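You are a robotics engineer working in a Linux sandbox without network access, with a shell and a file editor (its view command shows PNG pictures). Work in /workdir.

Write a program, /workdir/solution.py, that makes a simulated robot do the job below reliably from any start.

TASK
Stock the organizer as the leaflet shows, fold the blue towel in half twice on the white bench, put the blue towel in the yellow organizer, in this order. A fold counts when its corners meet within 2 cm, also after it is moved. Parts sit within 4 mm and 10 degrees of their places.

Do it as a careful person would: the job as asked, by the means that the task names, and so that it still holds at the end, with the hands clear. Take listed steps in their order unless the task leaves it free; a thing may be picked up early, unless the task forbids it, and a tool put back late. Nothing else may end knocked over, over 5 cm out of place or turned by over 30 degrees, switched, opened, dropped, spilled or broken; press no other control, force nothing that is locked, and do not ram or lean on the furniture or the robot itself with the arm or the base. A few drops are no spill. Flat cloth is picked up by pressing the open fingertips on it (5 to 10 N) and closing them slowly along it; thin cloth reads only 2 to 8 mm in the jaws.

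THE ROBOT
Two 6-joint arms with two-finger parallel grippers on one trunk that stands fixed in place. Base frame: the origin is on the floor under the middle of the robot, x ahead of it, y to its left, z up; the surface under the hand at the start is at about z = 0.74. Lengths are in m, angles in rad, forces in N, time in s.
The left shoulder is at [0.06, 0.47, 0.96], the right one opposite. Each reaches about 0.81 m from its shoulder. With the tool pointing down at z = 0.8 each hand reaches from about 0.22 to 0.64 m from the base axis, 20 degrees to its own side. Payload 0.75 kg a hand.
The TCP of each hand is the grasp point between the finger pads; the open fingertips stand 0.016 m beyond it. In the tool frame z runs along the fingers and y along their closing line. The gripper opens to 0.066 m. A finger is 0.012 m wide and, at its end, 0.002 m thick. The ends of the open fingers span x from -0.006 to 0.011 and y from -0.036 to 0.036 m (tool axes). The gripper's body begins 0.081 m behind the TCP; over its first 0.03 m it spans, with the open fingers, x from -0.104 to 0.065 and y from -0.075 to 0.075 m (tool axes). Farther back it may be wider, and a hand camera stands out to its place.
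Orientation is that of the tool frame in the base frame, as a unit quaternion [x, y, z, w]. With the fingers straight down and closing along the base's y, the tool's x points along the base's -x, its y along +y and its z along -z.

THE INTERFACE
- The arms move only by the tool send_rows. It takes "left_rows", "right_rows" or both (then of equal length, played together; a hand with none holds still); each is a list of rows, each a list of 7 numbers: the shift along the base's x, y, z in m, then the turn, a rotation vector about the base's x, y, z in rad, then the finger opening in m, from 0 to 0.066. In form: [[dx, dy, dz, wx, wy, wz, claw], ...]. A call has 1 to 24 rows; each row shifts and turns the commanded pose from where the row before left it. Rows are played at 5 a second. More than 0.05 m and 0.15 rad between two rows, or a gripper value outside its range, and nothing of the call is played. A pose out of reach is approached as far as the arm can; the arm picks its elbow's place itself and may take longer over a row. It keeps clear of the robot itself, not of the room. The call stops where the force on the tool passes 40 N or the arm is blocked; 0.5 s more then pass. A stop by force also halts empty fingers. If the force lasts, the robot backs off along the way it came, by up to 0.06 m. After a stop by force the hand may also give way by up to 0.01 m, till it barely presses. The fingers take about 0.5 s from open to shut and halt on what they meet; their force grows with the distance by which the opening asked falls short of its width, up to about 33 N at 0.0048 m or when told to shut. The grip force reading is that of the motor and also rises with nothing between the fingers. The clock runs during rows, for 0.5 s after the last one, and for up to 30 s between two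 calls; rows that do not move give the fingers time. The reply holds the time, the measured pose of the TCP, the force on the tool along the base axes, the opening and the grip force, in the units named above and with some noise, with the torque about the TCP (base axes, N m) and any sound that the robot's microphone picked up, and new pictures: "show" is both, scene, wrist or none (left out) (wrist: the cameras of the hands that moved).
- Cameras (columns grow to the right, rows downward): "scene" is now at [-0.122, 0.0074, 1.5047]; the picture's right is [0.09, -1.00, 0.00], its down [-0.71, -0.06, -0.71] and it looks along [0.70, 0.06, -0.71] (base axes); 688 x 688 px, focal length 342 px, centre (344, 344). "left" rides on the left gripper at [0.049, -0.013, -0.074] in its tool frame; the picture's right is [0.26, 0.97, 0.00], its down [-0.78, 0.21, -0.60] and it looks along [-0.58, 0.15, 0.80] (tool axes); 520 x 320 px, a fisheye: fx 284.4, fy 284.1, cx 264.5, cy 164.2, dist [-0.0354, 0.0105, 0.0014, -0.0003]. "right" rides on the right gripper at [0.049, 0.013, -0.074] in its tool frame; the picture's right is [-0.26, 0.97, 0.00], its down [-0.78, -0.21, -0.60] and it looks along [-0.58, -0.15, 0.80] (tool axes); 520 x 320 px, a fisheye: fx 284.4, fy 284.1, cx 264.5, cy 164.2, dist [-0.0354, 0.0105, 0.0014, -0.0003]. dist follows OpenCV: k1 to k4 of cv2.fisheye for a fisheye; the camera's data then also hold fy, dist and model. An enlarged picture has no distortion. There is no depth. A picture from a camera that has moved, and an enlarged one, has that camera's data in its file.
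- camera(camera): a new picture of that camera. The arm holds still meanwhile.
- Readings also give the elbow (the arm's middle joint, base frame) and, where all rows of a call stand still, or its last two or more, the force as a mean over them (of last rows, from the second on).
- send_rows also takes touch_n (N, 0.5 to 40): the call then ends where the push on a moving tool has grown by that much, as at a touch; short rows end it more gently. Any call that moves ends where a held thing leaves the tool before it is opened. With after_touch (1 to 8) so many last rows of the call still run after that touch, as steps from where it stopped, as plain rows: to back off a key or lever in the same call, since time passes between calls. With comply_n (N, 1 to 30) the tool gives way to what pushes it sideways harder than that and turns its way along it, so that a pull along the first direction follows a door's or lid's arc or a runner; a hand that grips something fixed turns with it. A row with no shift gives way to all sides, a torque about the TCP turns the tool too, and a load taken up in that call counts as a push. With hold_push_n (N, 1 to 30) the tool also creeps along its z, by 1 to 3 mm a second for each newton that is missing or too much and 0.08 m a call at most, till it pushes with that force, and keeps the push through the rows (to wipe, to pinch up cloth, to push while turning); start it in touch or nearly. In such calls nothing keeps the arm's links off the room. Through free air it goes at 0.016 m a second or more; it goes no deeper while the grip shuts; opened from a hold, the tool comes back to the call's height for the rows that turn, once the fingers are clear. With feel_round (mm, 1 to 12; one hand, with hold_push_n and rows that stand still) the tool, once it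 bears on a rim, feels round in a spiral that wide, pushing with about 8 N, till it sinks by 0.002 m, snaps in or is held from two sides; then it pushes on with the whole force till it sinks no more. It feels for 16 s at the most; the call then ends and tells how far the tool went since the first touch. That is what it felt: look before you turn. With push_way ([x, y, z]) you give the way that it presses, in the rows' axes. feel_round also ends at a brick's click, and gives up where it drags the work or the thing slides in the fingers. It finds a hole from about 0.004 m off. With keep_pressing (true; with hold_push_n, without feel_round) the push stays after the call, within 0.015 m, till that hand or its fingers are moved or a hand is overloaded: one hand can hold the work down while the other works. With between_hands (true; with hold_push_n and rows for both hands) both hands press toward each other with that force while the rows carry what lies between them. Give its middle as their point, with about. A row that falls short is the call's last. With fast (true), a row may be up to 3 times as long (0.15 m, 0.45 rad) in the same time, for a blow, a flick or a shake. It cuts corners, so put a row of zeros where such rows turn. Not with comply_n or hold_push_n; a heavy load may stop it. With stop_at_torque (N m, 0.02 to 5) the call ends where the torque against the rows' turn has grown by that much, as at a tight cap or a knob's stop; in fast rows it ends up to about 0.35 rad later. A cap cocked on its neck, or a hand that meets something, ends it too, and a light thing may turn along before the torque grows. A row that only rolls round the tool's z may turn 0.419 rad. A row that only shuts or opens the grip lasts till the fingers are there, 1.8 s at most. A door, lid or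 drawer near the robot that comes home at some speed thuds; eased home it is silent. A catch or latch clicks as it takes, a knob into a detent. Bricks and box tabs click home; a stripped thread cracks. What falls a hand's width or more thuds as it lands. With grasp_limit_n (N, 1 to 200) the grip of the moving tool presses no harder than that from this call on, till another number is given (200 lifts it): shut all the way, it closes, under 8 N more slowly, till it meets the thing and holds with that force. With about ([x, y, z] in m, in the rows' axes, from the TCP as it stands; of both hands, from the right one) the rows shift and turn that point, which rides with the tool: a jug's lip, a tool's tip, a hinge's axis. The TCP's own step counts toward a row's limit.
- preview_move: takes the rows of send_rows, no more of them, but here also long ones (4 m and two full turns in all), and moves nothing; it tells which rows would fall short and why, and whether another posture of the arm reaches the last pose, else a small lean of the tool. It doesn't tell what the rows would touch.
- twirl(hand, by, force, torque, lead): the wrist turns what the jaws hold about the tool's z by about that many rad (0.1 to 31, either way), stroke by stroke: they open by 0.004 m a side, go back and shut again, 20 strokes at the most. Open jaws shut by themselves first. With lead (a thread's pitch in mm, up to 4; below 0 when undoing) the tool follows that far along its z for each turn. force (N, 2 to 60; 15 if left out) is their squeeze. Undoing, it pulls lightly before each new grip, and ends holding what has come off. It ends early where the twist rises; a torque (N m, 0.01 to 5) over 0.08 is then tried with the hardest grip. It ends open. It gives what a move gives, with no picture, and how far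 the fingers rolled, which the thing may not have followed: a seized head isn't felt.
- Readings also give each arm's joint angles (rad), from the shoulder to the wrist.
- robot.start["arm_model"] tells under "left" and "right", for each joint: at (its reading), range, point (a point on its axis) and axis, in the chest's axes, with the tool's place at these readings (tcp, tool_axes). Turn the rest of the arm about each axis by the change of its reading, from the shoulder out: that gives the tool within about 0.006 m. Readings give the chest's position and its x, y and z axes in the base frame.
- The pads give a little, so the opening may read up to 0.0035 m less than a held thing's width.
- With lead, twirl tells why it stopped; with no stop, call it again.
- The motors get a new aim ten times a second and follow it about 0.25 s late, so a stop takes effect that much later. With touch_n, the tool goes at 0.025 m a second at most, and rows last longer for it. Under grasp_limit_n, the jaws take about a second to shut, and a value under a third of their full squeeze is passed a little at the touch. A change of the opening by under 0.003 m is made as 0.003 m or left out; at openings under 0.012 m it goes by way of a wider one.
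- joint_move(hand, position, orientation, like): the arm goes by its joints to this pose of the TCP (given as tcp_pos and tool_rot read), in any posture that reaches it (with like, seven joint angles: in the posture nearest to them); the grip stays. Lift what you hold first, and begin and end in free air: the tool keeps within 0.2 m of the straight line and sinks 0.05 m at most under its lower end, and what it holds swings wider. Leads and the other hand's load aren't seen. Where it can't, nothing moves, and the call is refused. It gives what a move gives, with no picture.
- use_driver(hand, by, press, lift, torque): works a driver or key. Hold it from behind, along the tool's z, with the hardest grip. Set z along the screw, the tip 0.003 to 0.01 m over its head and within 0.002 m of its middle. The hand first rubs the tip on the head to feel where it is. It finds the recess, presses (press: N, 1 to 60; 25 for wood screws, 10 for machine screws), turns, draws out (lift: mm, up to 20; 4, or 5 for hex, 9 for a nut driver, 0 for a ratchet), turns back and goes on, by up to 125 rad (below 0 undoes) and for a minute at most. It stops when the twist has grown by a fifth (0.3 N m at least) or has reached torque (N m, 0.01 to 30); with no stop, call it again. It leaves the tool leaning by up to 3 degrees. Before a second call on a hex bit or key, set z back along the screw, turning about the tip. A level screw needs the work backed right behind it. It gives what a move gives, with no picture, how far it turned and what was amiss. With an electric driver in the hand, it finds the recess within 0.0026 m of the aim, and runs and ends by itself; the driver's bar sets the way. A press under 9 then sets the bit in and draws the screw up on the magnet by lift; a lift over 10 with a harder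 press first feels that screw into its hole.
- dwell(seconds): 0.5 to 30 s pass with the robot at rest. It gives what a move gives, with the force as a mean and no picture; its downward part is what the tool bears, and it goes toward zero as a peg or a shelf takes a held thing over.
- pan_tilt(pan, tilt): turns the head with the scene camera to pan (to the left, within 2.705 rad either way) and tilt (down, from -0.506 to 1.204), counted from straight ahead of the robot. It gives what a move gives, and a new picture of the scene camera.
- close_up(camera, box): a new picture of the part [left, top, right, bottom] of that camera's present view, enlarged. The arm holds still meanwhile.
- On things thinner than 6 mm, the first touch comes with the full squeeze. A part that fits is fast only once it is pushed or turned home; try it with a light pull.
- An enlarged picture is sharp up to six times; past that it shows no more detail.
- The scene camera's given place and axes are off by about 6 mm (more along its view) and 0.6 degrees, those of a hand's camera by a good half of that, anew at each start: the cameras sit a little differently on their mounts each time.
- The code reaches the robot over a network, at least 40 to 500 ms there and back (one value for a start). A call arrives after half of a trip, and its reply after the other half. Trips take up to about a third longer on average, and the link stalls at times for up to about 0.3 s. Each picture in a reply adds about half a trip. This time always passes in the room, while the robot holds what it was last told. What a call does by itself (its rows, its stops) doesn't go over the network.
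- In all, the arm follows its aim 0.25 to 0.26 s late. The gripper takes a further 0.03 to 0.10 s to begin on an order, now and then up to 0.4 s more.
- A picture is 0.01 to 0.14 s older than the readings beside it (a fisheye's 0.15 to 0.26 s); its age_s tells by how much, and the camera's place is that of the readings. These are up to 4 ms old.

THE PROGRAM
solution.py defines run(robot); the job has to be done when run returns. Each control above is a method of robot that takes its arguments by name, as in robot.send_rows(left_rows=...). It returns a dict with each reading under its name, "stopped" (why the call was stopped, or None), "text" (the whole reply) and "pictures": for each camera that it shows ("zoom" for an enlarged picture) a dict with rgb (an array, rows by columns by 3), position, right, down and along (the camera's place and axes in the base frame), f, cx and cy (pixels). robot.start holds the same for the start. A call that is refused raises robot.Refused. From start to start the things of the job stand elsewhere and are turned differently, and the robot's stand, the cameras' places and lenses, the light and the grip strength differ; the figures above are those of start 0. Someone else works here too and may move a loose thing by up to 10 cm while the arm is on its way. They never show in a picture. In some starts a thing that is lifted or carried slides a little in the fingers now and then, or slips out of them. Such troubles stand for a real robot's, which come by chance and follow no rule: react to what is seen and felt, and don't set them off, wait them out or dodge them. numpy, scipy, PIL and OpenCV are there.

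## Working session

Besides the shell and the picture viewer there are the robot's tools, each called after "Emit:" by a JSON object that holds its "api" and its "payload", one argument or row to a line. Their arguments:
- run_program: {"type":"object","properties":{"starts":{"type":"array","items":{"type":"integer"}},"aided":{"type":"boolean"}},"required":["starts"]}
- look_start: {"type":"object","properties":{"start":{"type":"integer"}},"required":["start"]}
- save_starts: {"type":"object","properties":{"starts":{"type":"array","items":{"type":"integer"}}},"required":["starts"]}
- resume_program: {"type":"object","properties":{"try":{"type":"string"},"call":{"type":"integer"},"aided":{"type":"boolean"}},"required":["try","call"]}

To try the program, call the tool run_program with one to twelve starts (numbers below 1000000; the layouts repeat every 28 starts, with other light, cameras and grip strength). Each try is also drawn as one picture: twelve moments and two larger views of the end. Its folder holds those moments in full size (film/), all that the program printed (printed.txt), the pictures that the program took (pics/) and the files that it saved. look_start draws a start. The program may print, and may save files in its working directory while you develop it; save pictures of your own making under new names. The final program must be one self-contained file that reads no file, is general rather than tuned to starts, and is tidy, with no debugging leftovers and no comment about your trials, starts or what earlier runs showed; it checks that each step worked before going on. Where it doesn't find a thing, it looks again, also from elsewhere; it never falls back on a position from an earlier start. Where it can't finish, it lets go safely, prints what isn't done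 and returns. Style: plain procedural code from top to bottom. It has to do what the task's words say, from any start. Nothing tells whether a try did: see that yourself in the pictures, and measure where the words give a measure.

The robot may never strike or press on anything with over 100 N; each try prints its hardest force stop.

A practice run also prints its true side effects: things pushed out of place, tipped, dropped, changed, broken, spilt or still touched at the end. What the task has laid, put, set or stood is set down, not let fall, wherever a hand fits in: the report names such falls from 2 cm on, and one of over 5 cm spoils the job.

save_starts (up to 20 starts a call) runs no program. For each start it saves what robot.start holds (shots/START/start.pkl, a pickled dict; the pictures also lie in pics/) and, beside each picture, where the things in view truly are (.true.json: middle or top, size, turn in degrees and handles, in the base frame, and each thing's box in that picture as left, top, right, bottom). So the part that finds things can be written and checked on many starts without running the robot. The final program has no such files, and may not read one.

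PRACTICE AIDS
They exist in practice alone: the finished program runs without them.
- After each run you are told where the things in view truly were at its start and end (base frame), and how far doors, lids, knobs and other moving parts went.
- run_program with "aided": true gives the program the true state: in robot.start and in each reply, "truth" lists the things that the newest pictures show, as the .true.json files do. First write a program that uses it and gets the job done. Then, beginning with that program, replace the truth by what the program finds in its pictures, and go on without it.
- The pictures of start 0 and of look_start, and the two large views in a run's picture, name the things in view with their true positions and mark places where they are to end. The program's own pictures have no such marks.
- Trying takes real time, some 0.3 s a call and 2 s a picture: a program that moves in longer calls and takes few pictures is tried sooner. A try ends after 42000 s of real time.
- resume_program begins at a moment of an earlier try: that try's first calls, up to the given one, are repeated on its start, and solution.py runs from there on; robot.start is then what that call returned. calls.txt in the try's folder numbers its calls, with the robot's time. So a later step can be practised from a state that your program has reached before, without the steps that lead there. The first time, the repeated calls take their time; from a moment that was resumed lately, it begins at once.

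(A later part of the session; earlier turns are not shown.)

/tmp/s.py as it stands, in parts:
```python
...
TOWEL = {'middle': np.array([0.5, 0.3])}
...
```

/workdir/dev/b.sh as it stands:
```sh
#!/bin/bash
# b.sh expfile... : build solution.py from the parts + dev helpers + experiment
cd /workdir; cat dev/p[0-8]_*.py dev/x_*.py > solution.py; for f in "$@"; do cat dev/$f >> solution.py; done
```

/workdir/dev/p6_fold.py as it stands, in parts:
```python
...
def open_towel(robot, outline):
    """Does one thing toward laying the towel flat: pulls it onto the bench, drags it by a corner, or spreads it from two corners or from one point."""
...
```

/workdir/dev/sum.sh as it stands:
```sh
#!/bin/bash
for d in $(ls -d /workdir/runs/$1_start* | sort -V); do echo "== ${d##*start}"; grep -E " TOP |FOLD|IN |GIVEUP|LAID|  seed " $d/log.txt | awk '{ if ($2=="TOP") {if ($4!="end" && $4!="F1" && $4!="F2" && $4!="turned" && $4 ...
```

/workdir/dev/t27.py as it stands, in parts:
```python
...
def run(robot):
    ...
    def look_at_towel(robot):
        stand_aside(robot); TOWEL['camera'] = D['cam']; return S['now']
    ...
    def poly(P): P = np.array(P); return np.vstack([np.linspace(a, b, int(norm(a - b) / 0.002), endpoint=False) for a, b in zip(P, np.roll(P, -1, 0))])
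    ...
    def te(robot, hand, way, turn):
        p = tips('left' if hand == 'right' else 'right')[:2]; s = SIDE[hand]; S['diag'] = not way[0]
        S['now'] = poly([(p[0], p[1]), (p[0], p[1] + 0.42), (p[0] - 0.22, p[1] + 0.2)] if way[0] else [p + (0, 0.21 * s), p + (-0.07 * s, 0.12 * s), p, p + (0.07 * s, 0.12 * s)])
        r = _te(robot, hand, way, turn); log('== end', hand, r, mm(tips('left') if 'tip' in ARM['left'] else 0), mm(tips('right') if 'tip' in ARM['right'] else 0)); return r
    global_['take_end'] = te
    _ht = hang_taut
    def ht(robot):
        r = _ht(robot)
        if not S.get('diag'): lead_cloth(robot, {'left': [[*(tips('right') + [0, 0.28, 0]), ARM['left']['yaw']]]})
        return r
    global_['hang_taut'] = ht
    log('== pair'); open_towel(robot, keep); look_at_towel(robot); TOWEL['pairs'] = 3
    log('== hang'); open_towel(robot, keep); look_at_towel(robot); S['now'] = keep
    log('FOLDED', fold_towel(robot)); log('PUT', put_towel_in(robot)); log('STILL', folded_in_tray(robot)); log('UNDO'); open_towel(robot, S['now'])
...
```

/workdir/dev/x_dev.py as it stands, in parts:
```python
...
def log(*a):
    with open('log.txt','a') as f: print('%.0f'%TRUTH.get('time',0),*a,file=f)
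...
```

```bash
cd /workdir; cat dev/p6_fold.py; cat dev/e28.py; cat dev/x_towel.py; cat dev/mock.py
```

```text
# ---------------------------------------------------------------- folding the towel

# By the number of layers: how far from its sides the towel is pinched, and how far the hands part again as it hangs.
INSET, TAUT = {1: 0.016, 2: 0.02}, {1: 0.01, 2: 0.003}


def lies_as(outline, shares):
    """The corners of the towel, if it lies flat with these shares of its sides ahead and across. Else None."""
    corners, missing, crooked = fit_sides(outline)
    log('   fit', shares, corners is not None and (mm(side_lengths(corners)), mm(missing), mm(crooked), mm(corners[0])))
    if crooked < 0.008 and missing.max() < 0.016:
        for sides in (SIDES[::-1], SIDES):
            if np.abs(side_lengths(corners) - np.tile((sides * shares)[::-1], 2) - 0.003).max() < 0.0135:
                return corners
    return None


def folded_once(robot):
    """The corners of the towel, if it lies folded in half with its ends meeting at the near side. Else None."""
    corners = lies_as(look_at_towel(robot), [0.5, 1])
    return corners if corners is not None and all(norm(spread_at(robot, corners, k)) < 0.015 for k in (0, 3)) else None


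def folded_twice(robot):
    """Whether the towel lies folded in four with its corners meeting at the near left. Halves that lie askew widen the near side."""
    corners = lies_as(look_at_towel(robot), [0.5, 0.5])
    if corners is None:
        return False
    near, _, far, _ = side_lengths(corners)
    return norm(np.maximum(spread_at(robot, corners, 3), [near - far, 0])) < 0.0175


def side_grip(hand, point, along, opening, lean=0):
    """A hand's pinch on this point near the towel's side. Or None."""
    for yaw in bearing(-SIDE[hand] * along) + SIDE[hand] * np.array([0, 0.15, 0.3]):
        pose = level_tips(hand, at(point, CLOTH + 0.001), yaw, lean, 0.95)
        if pose is not None:
            return {'pose': pose, 'yaw': yaw, 'lean': np.arcsin(pose[1][:2, 2] @ heading(yaw)), 'opening': opening, 'drift': (0, 0)}
    return None


def flat_half(outline):
    """If the towel is spread and its near or far half lies flat: the middles of its sides, its length and its breadth. Else None."""
    corners = sorted(outline_corners(outline), key=lambda corner: corner['point'][0])
    for pair in ({'right': right, 'left': left} for right in corners for left in corners if left is not right):
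        length, breadth = SIDES[::-1] if edge_length(pair) < 0.309 else SIDES
        inward = frame_of(pair)[1] * np.sign(frame_of(pair)[1] @ (centre_of(outline) - pair['right']['point']))
        within = length / 2 + 0.02 - (outline - pair['right']['point']) @ inward
        if (abs(turn_for(pair)) > 0.5 or abs(edge_length(pair) - breadth + 0.002) > 0.012 or within.min() > 0.1 - length / 2
                or area_of(outline) < (0.78 if inward[0] > 0 else 0.96) * SIDES.prod()):
            continue
        half = outline[within > 0]
        found, missing, crooked = fit_sides(np.vstack([half, half + 2 * within[within > 0, None] * inward]))
        ends = [0, 3] if inward[0] > 0 else [1, 2]
        log('   half', ends, mm(edge_length(pair)), crooked < 1 and (mm(missing[ends]), mm(crooked)), mm(np.ptp(within)))
        if crooked < 0.0075 and missing[ends].max() < 0.02:
            for hand, point in zip(('right', 'left'), found[ends]):
                side = outline[np.argmin(norm(outline - point - length / 2 * inward))]
                pair[hand] = {'point': point + (length / 2 + 0.002) * unit(side - point)}
            return pair, length, breadth
    return None


def middle_grips(pair, layers):
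    """Both hands' pinches on the line between two points of the towel's sides, leaning apart as much as they need. Or None."""
    (along, ahead), best = frame_of(pair), (0.014, None)
    nearer = {'left': 0.001, 'right': 0.001 if layers == 1 else np.interp(edge_length(pair), [0.148, 0.16], [0.003, -0.003])}
    for leans in ([(0, 0)], [(0.25, 0.6), (0.25, 0.72), (0.35, 0.72)])[layers - 1]:
        grips = {hand: side_grip(hand, pair[hand]['point'] - SIDE[hand] * INSET[layers] * along - nearer[hand] * ahead, along, 0.05, lean)
                 for hand, lean in zip(('left', 'right'), leans)}
        gap = hands_gap(grips['left']['pose'], grips['right']['pose']) if all(grips.values()) else 0
        if best[0] < min(gap - 0.002, 0.018):
            best = (gap, grips)
    return best[1]


def fold_across(robot, pair, length, layers):
    """Lifts the towel by the line between the middles of its sides and lays both halves down with their ends toward the robot.
    Tells whether it did."""
    (along, ahead), grips = frame_of(pair), middle_grips(pair, layers)
    for hand, camera in hover(robot, grips).items():
        beyond = edge_in(camera, pair[hand]['point'], bearing(SIDE[hand] * along), CLOTH + 0.002 * (hand == 'right' and layers == 2))
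        shift, (position, axes) = np.clip(beyond or 0, -0.006, 0.012) * SIDE[hand] * along, grips[hand]['pose']
        pair[hand]['point'], grips[hand]['pose'] = pair[hand]['point'] + shift, (position + at(shift, 0), axes)
    if layers == 2: log('  first', gathers(True))  #dev
    if layers == 1:
        gather(robot, grips, 12)
    end = pair['left']['point'] - 0.03 * along - length / 2 * ahead
    if (layers == 2 and not gather_twofold(robot, grips, end, -ahead)) or not all(map(holds_cloth, ARM)):
        let_go(robot, [hand for hand in ARM if 'tip' in ARM[hand]], 0.05)
        return False
    if layers == 2: log('  gathered', gathers())  #dev
    log('   middle', layers, *[mm(tips(hand) - at(pair[hand]['point'], BENCH)) for hand in ARM], [round(float(ARM[hand]['lean']), 2) for hand in ARM], mm(span()), mm(edge_length(pair)), [ARM[hand]['width'] for hand in ARM])
    if layers == 2: peek(robot, 'pinched', at_=at((pair['left']['point'] + pair['right']['point']) / 2, CLOTH), half=0.2)  #dev
    return lay_by_crease(robot, pair, length / 2 - 0.005, layers)


def lay_by_crease(robot, pair, hang, layers):
    """Lifts the towel, which the hands hold on the crease between two points, and lays it down with its ends toward the robot.
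    Tells whether they held it to the end."""
    along, breadth = frame_of(pair)[0], edge_length(pair)
    width = breadth - 2 * INSET[layers] + TAUT[layers]
    ends = {hand: tips(hand)[:2] + SIDE[hand] * along * (width - span()) / 2 for hand in ARM}
    if not (lead_cloth(robot, {hand: [[*ends[hand], BENCH + z, bearing(-SIDE[hand] * along)] for z in (0.04, hang + 0.015)] for hand in ARM}, 0.025)
            and lay_over_edge(robot, hang, width, fold_corner()[1] + breadth / 2, hang + 0.03, 0.45 * (layers - 1))):
        spread_towel(robot)
        return False
    log('LAID', layers, '-', spread4() if layers == 2 else mm(pair_gap()), true_gaps(), mm(span()), mm(width))
    if layers == 2: peek(robot, 'landed', at_=at(TOWEL['middle'], CLOTH), half=0.17)  #dev
    open_along(robot, np.array([1, 0]))
    leave_cloth(robot, list(ARM))
    TOWEL['loose'] = np.pi if layers == 1 else 3 * np.pi / 4
    return True


def open_along(robot, way):
    """Opens both hands while they go on a little way, which leaves the cloth lying."""
    send(robot, {hand: [(share * at(0.012 * way, 0.004), DOWN) for share in (0, 0.2, 0.6, 1, 1)] for hand in ARM},
         {hand: [0.012, 0.035, 0.05, 0.06] for hand in ARM})


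def curling(hand, point, inward, side, bite, roll, lean=0):
    """The grip on an edge: the finger on one side rests on the towel, the other comes up to it along the bench. Or None."""
    yaw, opening = wrap(bearing(inward) - side * np.pi / 2), bite + 0.014
    pose = level_tips(hand, at(point + (bite - opening / 2) * inward, CLOTH + 0.001), yaw, lean, 0.95)
    return pose and {'pose': rolled(pose, yaw, side * roll), 'yaw': yaw, 'lean': np.arcsin(pose[1][:2, 2] @ heading(yaw)), 'opening': opening,
                     'drift': opening / 2 * inward}


def side_middles(corners):
    return {'right': {'point': corners[:2].mean(0)}, 'left': {'point': corners[2:].mean(0)}}


def fold_again(robot, corners, length, breadth):
    """Turns the folded towel so that its open side faces left, and folds it across. Tells whether it did."""
    axis = bearing(corners[3] + corners[2] - corners[0] - corners[1])
    for _ in range(4):
        if abs(axis) < 0.3 and middle_grips(side_middles(corners), 2) is not None:
            return fold_across(robot, side_middles(corners), length, 2)
        if not wheel(robot, corners.mean(0), axis, 0.1, fold_corner() + [length / 2 - 0.03, breadth / 2 - 0.005], -axis - 0.03):
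            break
        corners, TOWEL['loose'] = lies_as(look_at_towel(robot), [1, 0.5]), np.pi / 2
        snap('turned'); log('  TURNED', true_gaps(), corners is not None)
        if corners is None:
            break
        axis = bearing(corners[1] + corners[2] - corners[0] - corners[3])
    return False


def open_towel(robot, outline):
    """Does one thing toward laying the towel flat: pulls it onto the bench, drags it by a corner, or spreads it from two corners or from one point."""
    (score, pair), share = best_pair(outline), area_of(outline) / SIDES.prod()
    if share > 0.6 and np.sum(outline[:, 0] < TOP['edges'][0] + 0.012) > 12 and TOWEL['pulls'] < 2:
        snap('pull %.2f' % score)
        TOWEL['pulls'] += 1
        if pull_in(robot, outline):
            return
    TOWEL['tries'] += 1
    folded, hopeful = TOWEL['loose'] is not None, TOWEL['tries'] < 6 + 2 * (score > 0.4)
    enough = 0.2 if folded else max(0.28 * 0.75 ** len(TOWEL['drags']) * np.interp(share, [0.55, 0.8], [1, 0.4]), 0.1)
    draggable = not folded and (TOWEL['fresh'] or share > 0.45) and len(TOWEL['drags']) < 2 + 2 * TOWEL['fresh']
    drag = plan_drag(outline) if hopeful and score < enough and draggable else None
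    if drag is not None:
        snap('drag %.2f' % score, [(drag['corner']['point'], drag['end'])])
        return drag_towel(robot, drag)
    take, TOWEL['pulls'] = take_top_corner if folded else take_corner, 0
    if hopeful and score > enough:
        snap('pair %.2f' % score, [(pair['right']['point'], pair['left']['point'])])
        if take(robot, 'right', pair['right'], turn_for(pair)) and not take(robot, 'left', corner_again(robot, pair['left']), turn_for(pair)):
            return smooth_out(robot, ['right'])
    else:
        snap('hang %.2f' % score)
        TOWEL['tries'] = 0
        take_anywhere(robot, outline, take)
    spread_towel(robot)


def fold_towel(robot):
    """Opens the towel and folds it twice, till the folds come out right. Tells whether they did."""
    failed = 0
    while TOWEL['steps'] < 70:
        TOWEL['steps'] += 1
        outline = look_at_towel(robot)
        log('LOOK', 'area %.2f' % (area_of(outline) / SIDES.prod()))
        flat = flat_half(outline)
        if flat is None or middle_grips(flat[0], 1) is None or failed > 1:
            failed = 0
            open_towel(robot, outline)
            continue
        snap('fold')
        if not fold_across(robot, *flat[:2], 1):
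            failed += 1
            continue
        half, TOWEL['tries'] = folded_once(robot), 0
        snap('F1'); log('FOLD1', true_gaps(), half is not None)
        if half is not None and fold_again(robot, half, flat[2], flat[1] / 2):
            good = folded_twice(robot)
            snap('F2'); log('FOLD2', spread4(), true_gaps(), good)
            if good:
                return True
    return False


# ---------------------------------------------------------------- putting the towel away

TRAY, HALF_TRAY = np.array([0.055, 0]), np.array([0.106, 0.123])


def tray_entry():
    """The heading over the tray's nearest free wall, and how far that wall is from the tray's middle."""
    walls = ((-np.pi / 2, HALF_TRAY[1]), (np.pi, HALF_TRAY[0]), (np.pi / 2, HALF_TRAY[1]))
    return min(((wrap(ORGANIZER['pose'][2] + way), half) for way, half in walls), key=lambda wall: abs(wall[0] + np.pi / 2))


def turn_to(robot, outline, front, goal, place):
    """Shoves the folded towel to a place, with the side that faces the heading front toward the heading goal.
    Returns its outline and that side's heading."""
    for _ in range(3):
        middle, _, _, angle = box_of(outline)
        front += wrap(4 * (angle - front)) / 4
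        turn = wrap(goal - front)
        if abs(turn) < 0.22 and norm(place - middle) < 0.035:
            break
        if not any(shove(robot, middle, middle + share * (place - middle), turn) for share in (1, 0.7, 0.4, 0)):
            shove(robot, middle, place, 0)
            turn = 0
        outline, front = look_at_towel(robot), front + turn
        log('  TURNED', true_gaps(), box_of(outline))
    return outline, front + wrap(4 * (box_of(outline)[3] - front)) / 4


def crease_grip(point, front, bite=0.02):
    return curling('right', point, -heading(front), 1, bite, 0.2)


def take_crease(robot, outline, front):
    """Takes the folded towel by the very edge of the crease that faces this heading. Tells whether it holds it."""
    middle, way = box_of(outline)[0], heading(front)
    point = middle + ((outline - middle) @ way)[np.abs(cross(way, outline - middle)) < 0.01].max() * way
    for bite in (0.02, 0.027):
        grip = crease_grip(point, front, bite)
        beyond = grip and edge_in(hover(robot, {'right': grip})['right'], point, front, CLOTH + 0.005)
        log('   crease', beyond)
        point = point + (beyond or 0) * way
        grip = crease_grip(point, front, bite)
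        if beyond is not None and grip and close_on_cloth(robot, {'right': grip}, 8, 0.006):
            return True
    return False


def draw_into_tray(robot, depth):
    """Draws the held towel, which is so deep, over the wall into the tray and lets go."""
    (entry, half), tray = tray_entry(), on_organizer(TRAY + [0.012, 0], 0)[:2]
    peek(robot, 'T1', ['right'])
    end = min(depth / 2 - 0.01, half - 0.045)
    stations = ((-half - 0.027, 0.8), (-0.05, 0.8), (end, 0.78), (end, FLOOR + 0.014))
    lead_cloth(robot, {'right': [[*tips('right')[:2], 0.785, ARM['right']['yaw']]]
                       + [[*(tray + along * heading(entry)), z, entry + np.pi / 2] for along, z in stations]}, 0.012)
    peek(robot, 'T3', ['right'])
    let_go(robot, ['right'], 0.036)
    TOWEL.update(middle=tray, loose=entry + 3 * np.pi / 4)


def beyond_tray(outline):
    """How far the outline reaches over the tray's walls."""
    return (np.abs(in_organizer(outline) - TRAY) - HALF_TRAY).max()


def put_towel_in(robot):
    """Puts the folded towel, whose last crease faces ahead, in the tray. Tells whether it lies within the walls."""
    front, outline = 0, look_at_towel(robot)
    for _ in range(6):
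        (entry, half), tray, middle = tray_entry(), on_organizer(TRAY, 0)[:2], box_of(outline)[0]
        if beyond_tray(outline) < 0.006:
            return True
        if beyond_tray(middle[None]) < -0.03:
            shove(robot, middle, tray, 0, FLOOR + 0.002)
        else:
            if organizer_gap(outline).min() > -0.02:
                place = tray - (half + 0.125) * heading(entry)
                while crease_grip(place + 0.11 * heading(entry) + [0.02, 0.02], entry) is None and place[0] > 0.4:
                    place = place - [0.01, 0]
                outline, front = turn_to(robot, outline, front, entry, place)
                snap('staged')
                TOWEL['loose'] = front + 3 * np.pi / 4
            front += wrap(4 * (box_of(outline)[3] - front)) / 4
            if take_crease(robot, outline, front):
                draw_into_tray(robot, np.ptp(outline @ heading(front)))
        outline = look_at_towel(robot)
        snap('T', mid=(0.52, -0.15)); log('PUT', true_gaps(), box_of(outline), mm(beyond_tray(outline)))
    return beyond_tray(outline) < 0.006


def folded_in_tray(robot):
    """Whether the towel's corners still meet."""
    outline = look_at_towel(robot)
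    corners = fit_sides(outline)[0]
    if corners is None or not 0.85 < area_of(outline) / SIDES.prod() * 4 < 1.2:
        return False
    return norm(spread_at(robot, corners, np.argmax(corners @ heading(TOWEL['loose'])), FLOOR + 0.002)) < 0.0195

SPAN = 900
def run(robot):
    begin(robot); LIMIT[0] = TRUTH['time'] + SPAN
    try:
        look_over_bench(robot); back = make_room(robot)
        for n in NIPPLES: n.update(state='seated', middle=seat_of(n), axis=UP)
        TOP['towel'] = False; TOP['heights'] = widened(height_map(), 0.012)
        while fold_towel(robot):
            if LIMIT[0] - TRUTH['time'] < 60: LIMIT[0] = TRUTH['time'] + 60
            ok = put_towel_in(robot); log('IN', ok, ok and folded_in_tray(robot), spread4())
            if LIMIT[0] - TRUTH['time'] < 250: break
    except GiveUp as e: log('GIVEUP', e)
    look_away(robot)

def mm(v, d=0): return ((np.asarray(v) * 1e3).round(d) if d else (np.asarray(v) * 1e3).round().astype(int)).ravel().tolist()
OFFS = []
def tc(): return corners() + (at(np.median(OFFS, 0), 0) if OFFS else 0)
def learn_offset(outline):
    C = outline_corners(outline)
    for p in corners():
        c = min(C, key=lambda c: norm(c['point'] - p[:2]))
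        if p[2] < 0.7425 and abs(c['angle'] - 1.57) < 0.3 and norm(c['point'] - p[:2]) < 0.018: OFFS.append(c['point'] - 0.001 * c['inward'] - p[:2])
def nearest_true(p):
    if 'blue towel' not in TRUTH: return ''
    k = np.argmin(norm(tc() - p)); return 'c%d%s' % (k, str(mm(tc()[k] - p)).replace(' ', ''))
def true_gaps():
    if 'blue towel' not in TRUTH: return ''
    T = tc(); return ' '.join('%d-%d%s' % (j, i, str(mm(T[j] - T[i])).replace(' ', '')) for i in range(4) for j in range(4) if (T[i][2], i) < (T[j][2], j) and norm(T[i] - T[j]) < 0.07)
def snap(tag,arrows=(),mid=(0.52,0.2),half=0.33):
    cam=TOWEL['camera']; g=level_grid(mid,half,0.001,0.743); im=sample(cam,g)[::-1,::-1,::-1].copy()
    px=lambda q:(int((mid[1]+half-q[1])*1e3),int((mid[0]+half-q[0])*1e3)); T=TRUTH.get('blue towel')
    for k,p in enumerate(tc() if T else []):
        u=px(on_level(cam['pos'],unit(p-cam['pos']),0.743))
        cv2.circle(im,u,3,(0,0,255),1); cv2.putText(im,'%d:%d'%(k,round((p[2]-0.74)*1e3)),(u[0]+5,u[1]),0,0.7,(0,0,255),2)
    for a,b in arrows: cv2.arrowedLine(im,px(a),px(b),(0,160,0),2,tipLength=0.08)
    cv2.putText(im,'s%d.%d %s'%(start_no(),SHOT[0],tag),(5,36),0,1.2,(0,100,0),3)
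    cv2.imwrite('top%02d.png'%SHOT[0],im); dump(cam,tag,'top%02d.pkl'%SHOT[0]); SHOT[0]+=1
    log('TOP',SHOT[0]-1,tag,T and T['lies_open'],T and mm(tc()))
def dump(cam,tag,fn=None,**more):
    if fn is None: fn='w%03d_%s.pkl'%(KEPT[0],tag); KEPT[0]+=1
    T=TRUTH.get('blue towel')
    pickle.dump(dict(more,arm={h:{k:v for k,v in ARM[h].items() if k in ('tip','yaw','lean','pitch','inner','grip','slack')} for h in ARM},cam=cam,tag=tag,truth=T,tc=T and tc(),top={k:v for k,v in TOP.items() if k not in ("towel","heights")},org=dict(ORGANIZER),leaf=dict(LEAFLET),pose={h:tcp(h) for h in ARM},tips={h:tips(h) for h in ARM if 'tip' in ARM[h]}),open(fn,'wb'))
def wide(robot, tag, z=0.9):
    cam = scene_zoom(robot, at(fold_corner() + [0.07, 0.16], z), 0.25); dump(cam, tag); log('  ', tag, mm(tc()) if 'blue towel' in TRUTH else '', [ARM[h]['width'] for h in ARM], true_gaps())
# mock.py start : dry-runs solution.py with a kinematic robot and stored pictures (catches python errors / row limits)
import sys,os,pickle,json,runpy,copy,glob,numpy as np,cv2
from scipy.spatial.transform import Rotation as Rot
s=int(sys.argv[1]); S=pickle.load(open(f'/workdir/shots/{s}/start.pkl','rb'))
S['truth']=json.load(open(f'/workdir/shots/{s}/pics/000_scene.true.json'))['things']+[{'name':'yellow organizer','top':[0.5,0,0.744],'yaw':-90}]
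class Refused(Exception): pass
class Robot:
    Refused=Refused
    def __init__(s):
        s.start=S; s.t=0; s.n=0; s.pics=0
        s.P={h:[np.array(S[h+'_tcp_pos']),Rot.from_quat(S[h+'_tool_rot']),0.066] for h in('left','right')}
    def reply(s,show=()):
        s.n+=1
        if s.n>3000: raise SystemExit('too many calls')
        r={k:v for k,v in S.items() if k!='pictures'}; r.update(time=s.t,stopped=None,text='',pictures={})
        for h,(p,R,g) in s.P.items(): r.update({h+'_tcp_pos':list(p),h+'_tool_rot':list(R.as_quat()),h+'_grip_width':max(g,float(os.environ.get('W',0.002)))})
        for c in show:
            P=dict(S['pictures'][c]); s.pics+=1
            if c!='scene':
                M=s.P[c][1]*Rot.from_quat(S[c+'_tool_rot']).inv()
                P['position']=s.P[c][0]+M.apply(np.array(P['position'])-S[c+'_tcp_pos'])
                for k in('right','down','along'): P[k]=M.apply(np.array(P[k]))
            r['pictures'][c]=P
        return r
    def send_rows(s,left_rows=None,right_rows=None,show=None,fast=False,**kw):
        bad=set(kw)-{'touch_n','hold_push_n','feel_round','grasp_limit_n','comply_n','push_way','after_touch','about','keep_pressing'}; assert not bad,bad
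        json.dumps([left_rows,right_rows,kw]); hs=[]
        for h,rows in(('left',left_rows),('right',right_rows)):
            if rows is None: continue
            assert 1<=len(rows)<=24; hs.append(h); k=3 if fast else 1
            for r in rows:
                assert np.linalg.norm(r[:3])<=0.05*k and np.linalg.norm(r[3:6])<=0.15*k and 0<=r[6]<=0.066,r
                s.P[h]=[s.P[h][0]+r[:3],Rot.from_rotvec(r[3:6])*s.P[h][1],r[6]]
            n=len(rows)
        s.t+=0.2*n+0.8
        return s.reply({None:[],'none':[],'wrist':hs,'scene':['scene'],'both':hs+['scene']}[show])
    def pan_tilt(s,pan,tilt): return s.reply(['scene'])
    def camera(s,camera): return s.reply([camera])
    def preview_move(s,**k): return {"text":"ok"}
    def dwell(s,seconds): s.t+=seconds; return s.reply()
    def close_up(s,camera,box):
        P=s.reply([camera])['pictures'][camera]; l,t,r,b=box; assert r>l>=0 and b>t>=0,box
        N=688 if camera=='scene' else 520; k=N/max(r-l,b-t)
        P['rgb']=cv2.resize(P['rgb'][t:b,l:r],None,fx=k,fy=k,interpolation=cv2.INTER_CUBIC); P.update(f=P['f']*k,cx=(P['cx']-l)*k,cy=(P['cy']-t)*k); P.pop('dist',None); P.pop('fy',None)
        return {'pictures':{'zoom':P},'stopped':None,'text':'','truth':S['truth']}
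d=f'/tmp/mock/999_start{s}'; os.system(f'rm -rf {d}; mkdir -p {d}'); os.chdir(d)
R=Robot(); runpy.run_path('/workdir/solution.py')['run'](R); print('mock ok: calls',R.n,'sim s',round(R.t),'pics',R.pics)
```

```bash
cd /workdir; python3 - <<'E'
s=open('dev/t27.py').read()
s=s.replace("def ht(robot):\n        r = _ht(robot)","def ht(robot, widest):\n        r = _ht(robot, widest)")
s=s.replace("log('== pair'); open_towel(robot, keep); look_at_towel(robot); TOWEL['pairs'] = 3",
"log('== pair'); open_towel(robot, keep); look_at_towel(robot)\n    blob = poly([(0.45,0.2),(0.55,0.22),(0.6,0.33),(0.5,0.3),(0.42,0.36)]); S['now'] = blob; TOWEL['fresh'] = True; log('== drag'); open_towel(robot, blob); look_at_towel(robot); TOWEL['tries'] = 9; S['now'] = keep")
open('dev/t27.py','w').write(s)
s=open('dev/sum.sh').read().replace("/pair|hang|pull/","/pair|hang|pull|drag/")
open('dev/sum.sh','w').write(s)
E
dev/b.sh t27.py; time E=0.245 S=0 W=0.004 python3 dev/mock.py 0 2>&1 | tail -20; grep -E "==|TOP|FOLD|PUT|STILL|PATHGAP|OUT OF" /tmp/mock/999_start0/log.txt | cut -c1-150 | head -70
```

```text
mock ok: calls 197 sim s 357 pics 27
6 == pair
6 TOP 0 pair 1.00 0.36 [449, 368, 741, 412, 285, 764, 518, 240, 741, 595, 464, 741]
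56 == drag
56 TOP 1 drag 0.00 0.36 [449, 368, 741, 412, 285, 764, 518, 240, 741, 595, 464, 741]
81 == hang
81 TOP 2 hang 1.00 0.36 [449, 368, 741, 412, 285, 764, 518, 240, 741, 595, 464, 741]
99 TOP 3 end 0.36 [449, 368, 741, 412, 285, 764, 518, 240, 741, 595, 464, 741]
99 == end right [0.3625 0.2452] [362, 245, 932] [0]
107 TOP 4 end 0.36 [449, 368, 741, 412, 285, 764, 518, 240, 741, 595, 464, 741]
107 == end right [0.3581 0.1739] [358, 174, 946] [0]
114 TOP 5 end 0.36 [449, 368, 741, 412, 285, 764, 518, 240, 741, 595, 464, 741]
114 == end right [0.36   0.1739] [360, 174, 946] [0]
122 TOP 6 end 0.36 [449, 368, 741, 412, 285, 764, 518, 240, 741, 595, 464, 741]
122 == end right [0.36   0.1739] [360, 174, 946] [0]
129 TOP 7 end 0.36 [449, 368, 741, 412, 285, 764, 518, 240, 741, 595, 464, 741]
129 == end right [0.36   0.1739] [360, 174, 946] [0]
137 TOP 8 end 0.36 [449, 368, 741, 412, 285, 764, 518, 240, 741, 595, 464, 741]
137 == end right [0.36   0.1739] [360, 174, 946] [0]
150 TOP 9 fold 0.36 [449, 368, 741, 412, 285, 764, 518, 240, 741, 595, 464, 741]
150 == fold 1
186 TOP 10 F1 0.36 [449, 368, 741, 412, 285, 764, 518, 240, 741, 595, 464, 741]
186 FOLD1  True
205 TOP 11 turned 0.36 [449, 368, 741, 412, 285, 764, 518, 240, 741, 595, 464, 741]
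205 == fold 2
255 TOP 12 F2 0.36 [449, 368, 741, 412, 285, 764, 518, 240, 741, 595, 464, 741]
255 FOLD2 MAX 257  True
255 FOLDED True
272 TOP 13 staged 0.36 [449, 368, 741, 412, 285, 764, 518, 240, 741, 595, 464, 741]
283 == draw_into_tray
300 TOP 14 T 0.36 [449, 368, 741, 412, 285, 764, 518, 240, 741, 595, 464, 741]
300 PUT  (array([ 0.565, -0.235]), 0.16999998688697815, 0.15000000596046448, np.float64(3.141592653589793)) [-9]
300 PUT True
300 STILL True
300 TOP 15 hang 0.00 0.36 [449, 368, 741, 412, 285, 764, 518, 240, 741, 595, 464, 741]
319 TOP 16 end 0.36 [449, 368, 741, 412, 285, 764, 518, 240, 741, 595, 464, 741]
328 == end left [0.3617 0.3469] [357, 342, 763] [362, -73, 953]
real	0m4.593s
user	0m4.306s
sys	0m0.349s
```

```bash
cd /workdir; sed -i "s/S\['diag'\] = not way\[0\]/S['diag'] = abs(way[0]) < 0.01/; s/(p\[0\] - 0.22, p\[1\] + 0.2)\] if way\[0\] else/(p[0] - 0.22, p[1] + 0.2)] if not S['diag'] else/" dev/t27.py
dev/b.sh t27.py; for E in 0.245 0.345; do E=$E S=1 W=0.004 python3 dev/mock.py 0 2>&1 | tail -20; grep -E "==|TOP|FOLD|PUT|STILL|PATHGAP|OUT OF|taut" /tmp/mock/999_start0/log.txt | cut -c1-90 | head -50; done
```

```text
mock ok: calls 246 sim s 427 pics 30
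6 == pair
6 TOP 0 pair 0.80 0.36 [449, 368, 741, 412, 285, 764, 518, 240, 741, 595, 464, 741]
31    taut [311] [0.004, 0.004] c1[118,-38,-302] c1[118,273,-300]
53 == drag
53 TOP 1 drag 0.00 0.36 [449, 368, 741, 412, 285, 764, 518, 240, 741, 595, 464, 741]
78 == hang
78 TOP 2 hang 0.80 0.36 [449, 368, 741, 412, 285, 764, 518, 240, 741, 595, 464, 741]
96 TOP 3 end 0.36 [449, 368, 741, 412, 285, 764, 518, 240, 741, 595, 464, 741]
107 == end right [0.3625 0.0352] [362, 245, 932] [367, 52, 773]
124    taut [383] [0.004, 0.004] c1[109,-118,-301] c1[115,265,-309]
142 TOP 4 end 0.36 [449, 368, 741, 412, 285, 764, 518, 240, 741, 595, 464, 741]
153 == end left [0.3212 0.2242] [338, 219, 765] [541, 24, 755]
160    taut [304] [0.004, 0.004] c1[114,-32,-297] c1[119,271,-295]
184 TOP 5 fold 0.36 [449, 368, 741, 412, 285, 764, 518, 240, 741, 595, 464, 741]
184 == fold 1
218 TOP 6 F1 0.36 [449, 368, 741, 412, 285, 764, 518, 240, 741, 595, 464, 741]
218 FOLD1  True
238 TOP 7 turned 0.36 [449, 368, 741, 412, 285, 764, 518, 240, 741, 595, 464, 741]
238 == fold 2
285 TOP 8 F2 0.36 [449, 368, 741, 412, 285, 764, 518, 240, 741, 595, 464, 741]
285 FOLD2 MAX 257  True
285 FOLDED True
302 TOP 9 staged 0.36 [449, 368, 741, 412, 285, 764, 518, 240, 741, 595, 464, 741]
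313 == draw_into_tray
330 TOP 10 T 0.36 [449, 368, 741, 412, 285, 764, 518, 240, 741, 595, 464, 741]
330 PUT  (array([ 0.565, -0.235]), 0.16999998688697815, 0.15000000596046448, np.float64(3.
330 PUT True
330 STILL True
330 TOP 11 hang 0.00 0.36 [449, 368, 741, 412, 285, 764, 518, 240, 741, 595, 464, 741]
349 TOP 12 end 0.36 [449, 368, 741, 412, 285, 764, 518, 240, 741, 595, 464, 741]
359 == end left [0.3617 0.1369] [370, 122, 770] [362, -73, 953]
374    taut [376] [0.004, 0.004] c1[111,-108,-291] c1[116,266,-329]
392 TOP 13 end 0.36 [449, 368, 741, 412, 285, 764, 518, 240, 741, 595, 464, 741]
403 == end left [0.3182 0.221 ] [335, 215, 765] [538, 21, 750]
411    taut [303] [0.004, 0.004] c1[114,-33,-297] c1[118,270,-299]
mock ok: calls 251 sim s 438 pics 30
6 == pair
6 TOP 0 pair 0.80 0.36 [449, 368, 741, 412, 285, 764, 518, 240, 741, 595, 464, 741]
34    taut [306] [0.004, 0.004] c1[30,8,-294] c1[33,313,-306]
55 == drag
55 TOP 1 drag 0.00 0.36 [449, 368, 741, 412, 285, 764, 518, 240, 741, 595, 464, 741]
80 == hang
80 TOP 2 hang 0.80 0.36 [449, 368, 741, 412, 285, 764, 518, 240, 741, 595, 464, 741]
98 TOP 3 end 0.36 [449, 368, 741, 412, 285, 764, 518, 240, 741, 595, 464, 741]
108 == end right [ 0.4491 -0.0082] [449, 202, 926] [455, 8, 773]
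125    taut [380] [0.004, 0.004] c1[24,-72,-292] c1[31,307,-309]
144 TOP 4 end 0.36 [449, 368, 741, 412, 285, 764, 518, 240, 741, 595, 464, 741]
155 == end left [0.4018 0.1814] [420, 176, 770] [622, -19, 756]
163    taut [317] [0.004, 0.004] c1[30,-5,-289] c1[33,311,-300]
175     OUT OF REACH right [ 0.6247 -0.0134  0.7452 -0.8522  0.      0.    ]
175     OUT OF REACH right [ 0.6294 -0.0093  0.7451 -0.8522  0.      0.    ]
175     OUT OF REACH right [ 0.6341 -0.0052  0.745  -0.8522  0.      0.    ]
175     OUT OF REACH right [ 0.6343 -0.005   0.739  -0.8522  0.      0.    ]
187 TOP 5 fold 0.36 [449, 368, 741, 412, 285, 764, 518, 240, 741, 595, 464, 741]
187 == fold 1
221 TOP 6 F1 0.36 [449, 368, 741, 412, 285, 764, 518, 240, 741, 595, 464, 741]
221 FOLD1  True
244 TOP 7 turned 0.36 [449, 368, 741, 412, 285, 764, 518, 240, 741, 595, 464, 741]
244 == fold 2
244       PATHGAP [22] [522, 89, 796] [517, -21, 796]
274       PATHGAP [19] [516, 90, 934] [512, -19, 934]
276       PATHGAP [19] [286, 89, 924] [286, -17, 924]
293 TOP 8 F2 0.36 [449, 368, 741, 412, 285, 764, 518, 240, 741, 595, 464, 741]
293 FOLD2 MAX 257  True
293 FOLDED True
312 TOP 9 staged 0.36 [449, 368, 741, 412, 285, 764, 518, 240, 741, 595, 464, 741]
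323 == draw_into_tray
339 TOP 10 T 0.36 [449, 368, 741, 412, 285, 764, 518, 240, 741, 595, 464, 741]
339 PUT  (array([ 0.565, -0.235]), 0.16999998688697815, 0.15000000596046448, np.float64(3.
339 PUT True
339 STILL True
339 TOP 11 hang 0.00 0.36 [449, 368, 741, 412, 285, 764, 518, 240, 741, 595, 464, 741]
358 TOP 12 end 0.36 [449, 368, 741, 412, 285, 764, 518, 240, 741, 595, 464, 741]
368 == end left [0.4476 0.0955] [456, 80, 776] [448, -114, 939]
384    taut [378] [0.004, 0.004] c1[25,-67,-283] c1[31,309,-324]
402 TOP 13 end 0.36 [449, 368, 741, 412, 285, 764, 518, 240, 741, 595, 464, 741]
413 == end left [0.4013 0.1807] [419, 175, 770] [621, -19, 755]
422    taut [315] [0.004, 0.004] c1[30,-5,-289] c1[32,309,-306]
```

```bash
cd /workdir; ls -d runs/117_* runs/118_* | tr '\n' ' '; dev/b.sh e28.py; python3 -c "import ast;ast.parse(open('solution.py').read())"; cat dev/x_dev.py | head -120
```

```text
runs/117_start10 runs/117_start11 runs/117_start12 runs/117_start14 runs/117_start15 runs/117_start16 runs/117_start17 runs/117_start20 runs/117_start22 runs/117_start24 runs/117_start25 runs/117_start5 runs/118_start10 runs/118_start12 runs/118_start13 runs/118_start14 runs/118_start18 runs/118_start19 runs/118_start21 runs/118_start24 runs/118_start26 runs/118_start27 runs/118_start6 runs/118_start9 
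import pickle, os, time, json
LOG=[]; TRUTH={}
_note=note
def note(reply):
    if reply.get('truth'):
        for t in reply['truth']:
            if 'nipple' not in t['name'] and 'centre' in t: TRUTH[t['name']]=t
        TRUTH['all']=reply['truth']
    if 'time' in reply: TRUTH['time']=reply['time']
    return _note(reply)
def log(*a):
    with open('log.txt','a') as f: print('%.0f'%TRUTH.get('time',0),*a,file=f)
np.set_printoptions(precision=4,suppress=True,linewidth=200)
def start_no(): return int(os.getcwd().split('start')[-1].split('_')[0])
def cached_calibrate(robot):
    note(robot.start); fn='/workdir/cache/cal%d.pkl'%start_no()
    if os.path.exists(fn):
        follow(robot, {hand: line(hand, tcp(hand), parked(hand), 0.045) for hand in ARM})
        pic = note(robot.pan_tilt(pan=0.08, tilt=0.85))['pictures']['scene']
        A,S,V=pickle.load(open(fn,'rb')); SCENE.update(S); SCENE['picture']=pic
        for h in ARM: ARM[h]['error']=A[h]['error']; ARM[h]['fingers']=A[h]['fingers']
        return V
    t0=time.time(); V=calibrate(robot); log('cal',time.time()-t0,[len(V[h]) for h in V],SCENE['error'],[ARM[h]['error'] for h in ARM])
    pickle.dump((ARM,SCENE,V),open(fn,'wb')); pickle.dump(TRUTH,open(fn.replace('cal','truth'),'wb'))
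    follow(robot, {hand: line(hand, tcp(hand), (tcp(hand)[0]+[0,0,0.1],tool(0)), 0.045) for hand in ARM})
    follow(robot, {hand: line(hand, tcp(hand), parked(hand), 0.045) for hand in ARM})
    return V
def corners(): return np.array(TRUTH['blue towel']['own_corners'])

_send=send
def send(robot,commands,grips,**o):
    t0=TRUTH.get('time',0); r=_send(robot,commands,grips,**o); n=len(next(iter(commands.values())))
    if n<5 and r['time']-t0>5.5 and not o.get('hold_push_n') and not o.get('touch_n'): log('  SLOW %.1f'%(r['time']-t0),r['text'][:260].replace('\n',' | '))
    if r['stopped']: log('  STOP',r['stopped'][11:82],r['left_wrist_force'],r['right_wrist_force'])
    return r
SHOT=[0]
def truth_box():
    o=TRUTH['yellow organizer']; a=np.radians(o['yaw']+90)
    return {'middle':np.array(o['centre'][:2]),'yaw':a}
KEPT=[0]
def keep(tag,hand,view,nipple,held=None):
    cam={k:v for k,v in view.items() if k not in('colour','classes')}
    pickle.dump(dict(tag=tag,hand=hand,cam=cam,mount=ARM[hand]['camera']|{'rgb':None},pose=tcp(hand),width=ARM[hand]['width'],k=NIPPLES.index(nipple) if False else [n is nipple for n in NIPPLES].index(True),held=held,nipples=[dict(n) for n in NIPPLES],org=ORGANIZER['pose'],white=dict(WHITE),truth=TRUTH.get('all')),open('k%03d_%s.pkl'%(KEPT[0],tag),'wb')); KEPT[0]+=1
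def log_truth():
    out=[]
    for n in NIPPLES:
        T=[t for t in TRUTH.get('all',[]) if t['name'].startswith(n['kind']) and abs(t['size'][2]-n['length'])<0.003]
        out.append(n['state'][:2]+(':%d/%d'%(1e3*norm(np.array(T[0]['centre'])-n['middle']),T[0]['tilt']) if T and n['middle'] is not None else ''))
    log('TRUTH',*out)
def begin(robot):
    V = cached_calibrate(robot)
    for h in ARM: ARM[h]['camera'] = mounted(hand_view(robot, h), tcp(h))
    WHITE.update(scene=white_of(SCENE['bench']), left=white_of(V['left']), right=white_of(V['right']))
    find_bench([read_view(c, 'scene') for c in SCENE['bench']])
    H = cv2.dilate(ARM['right']['fingers'].astype(np.uint8), np.ones((5, 5)))
    return [read_view(c, 'right', H) for c in V['right']]
def keep_views(views,tag='s'):
    pickle.dump(dict(views=[{k:v for k,v in w.items() if k not in('colour','classes')}|{'seen':w['colour'][...,3]>0.5} for w in views],nipples=[dict(n) for n in NIPPLES],org=ORGANIZER['pose'],white=dict(WHITE),top=dict(TOP),truth=TRUTH.get('all')),open(tag+'%03d.pkl'%KEPT[0],'wb'))
def experiment(robot): pass
LIMIT=[1e9]
_follow=follow
def follow(robot,paths,grip=None,**o):
    if TRUTH.get('time',0)>LIMIT[0]: LIMIT[0]=1e9; raise GiveUp('time limit')
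    return _follow(robot,paths,grip,**o)
```

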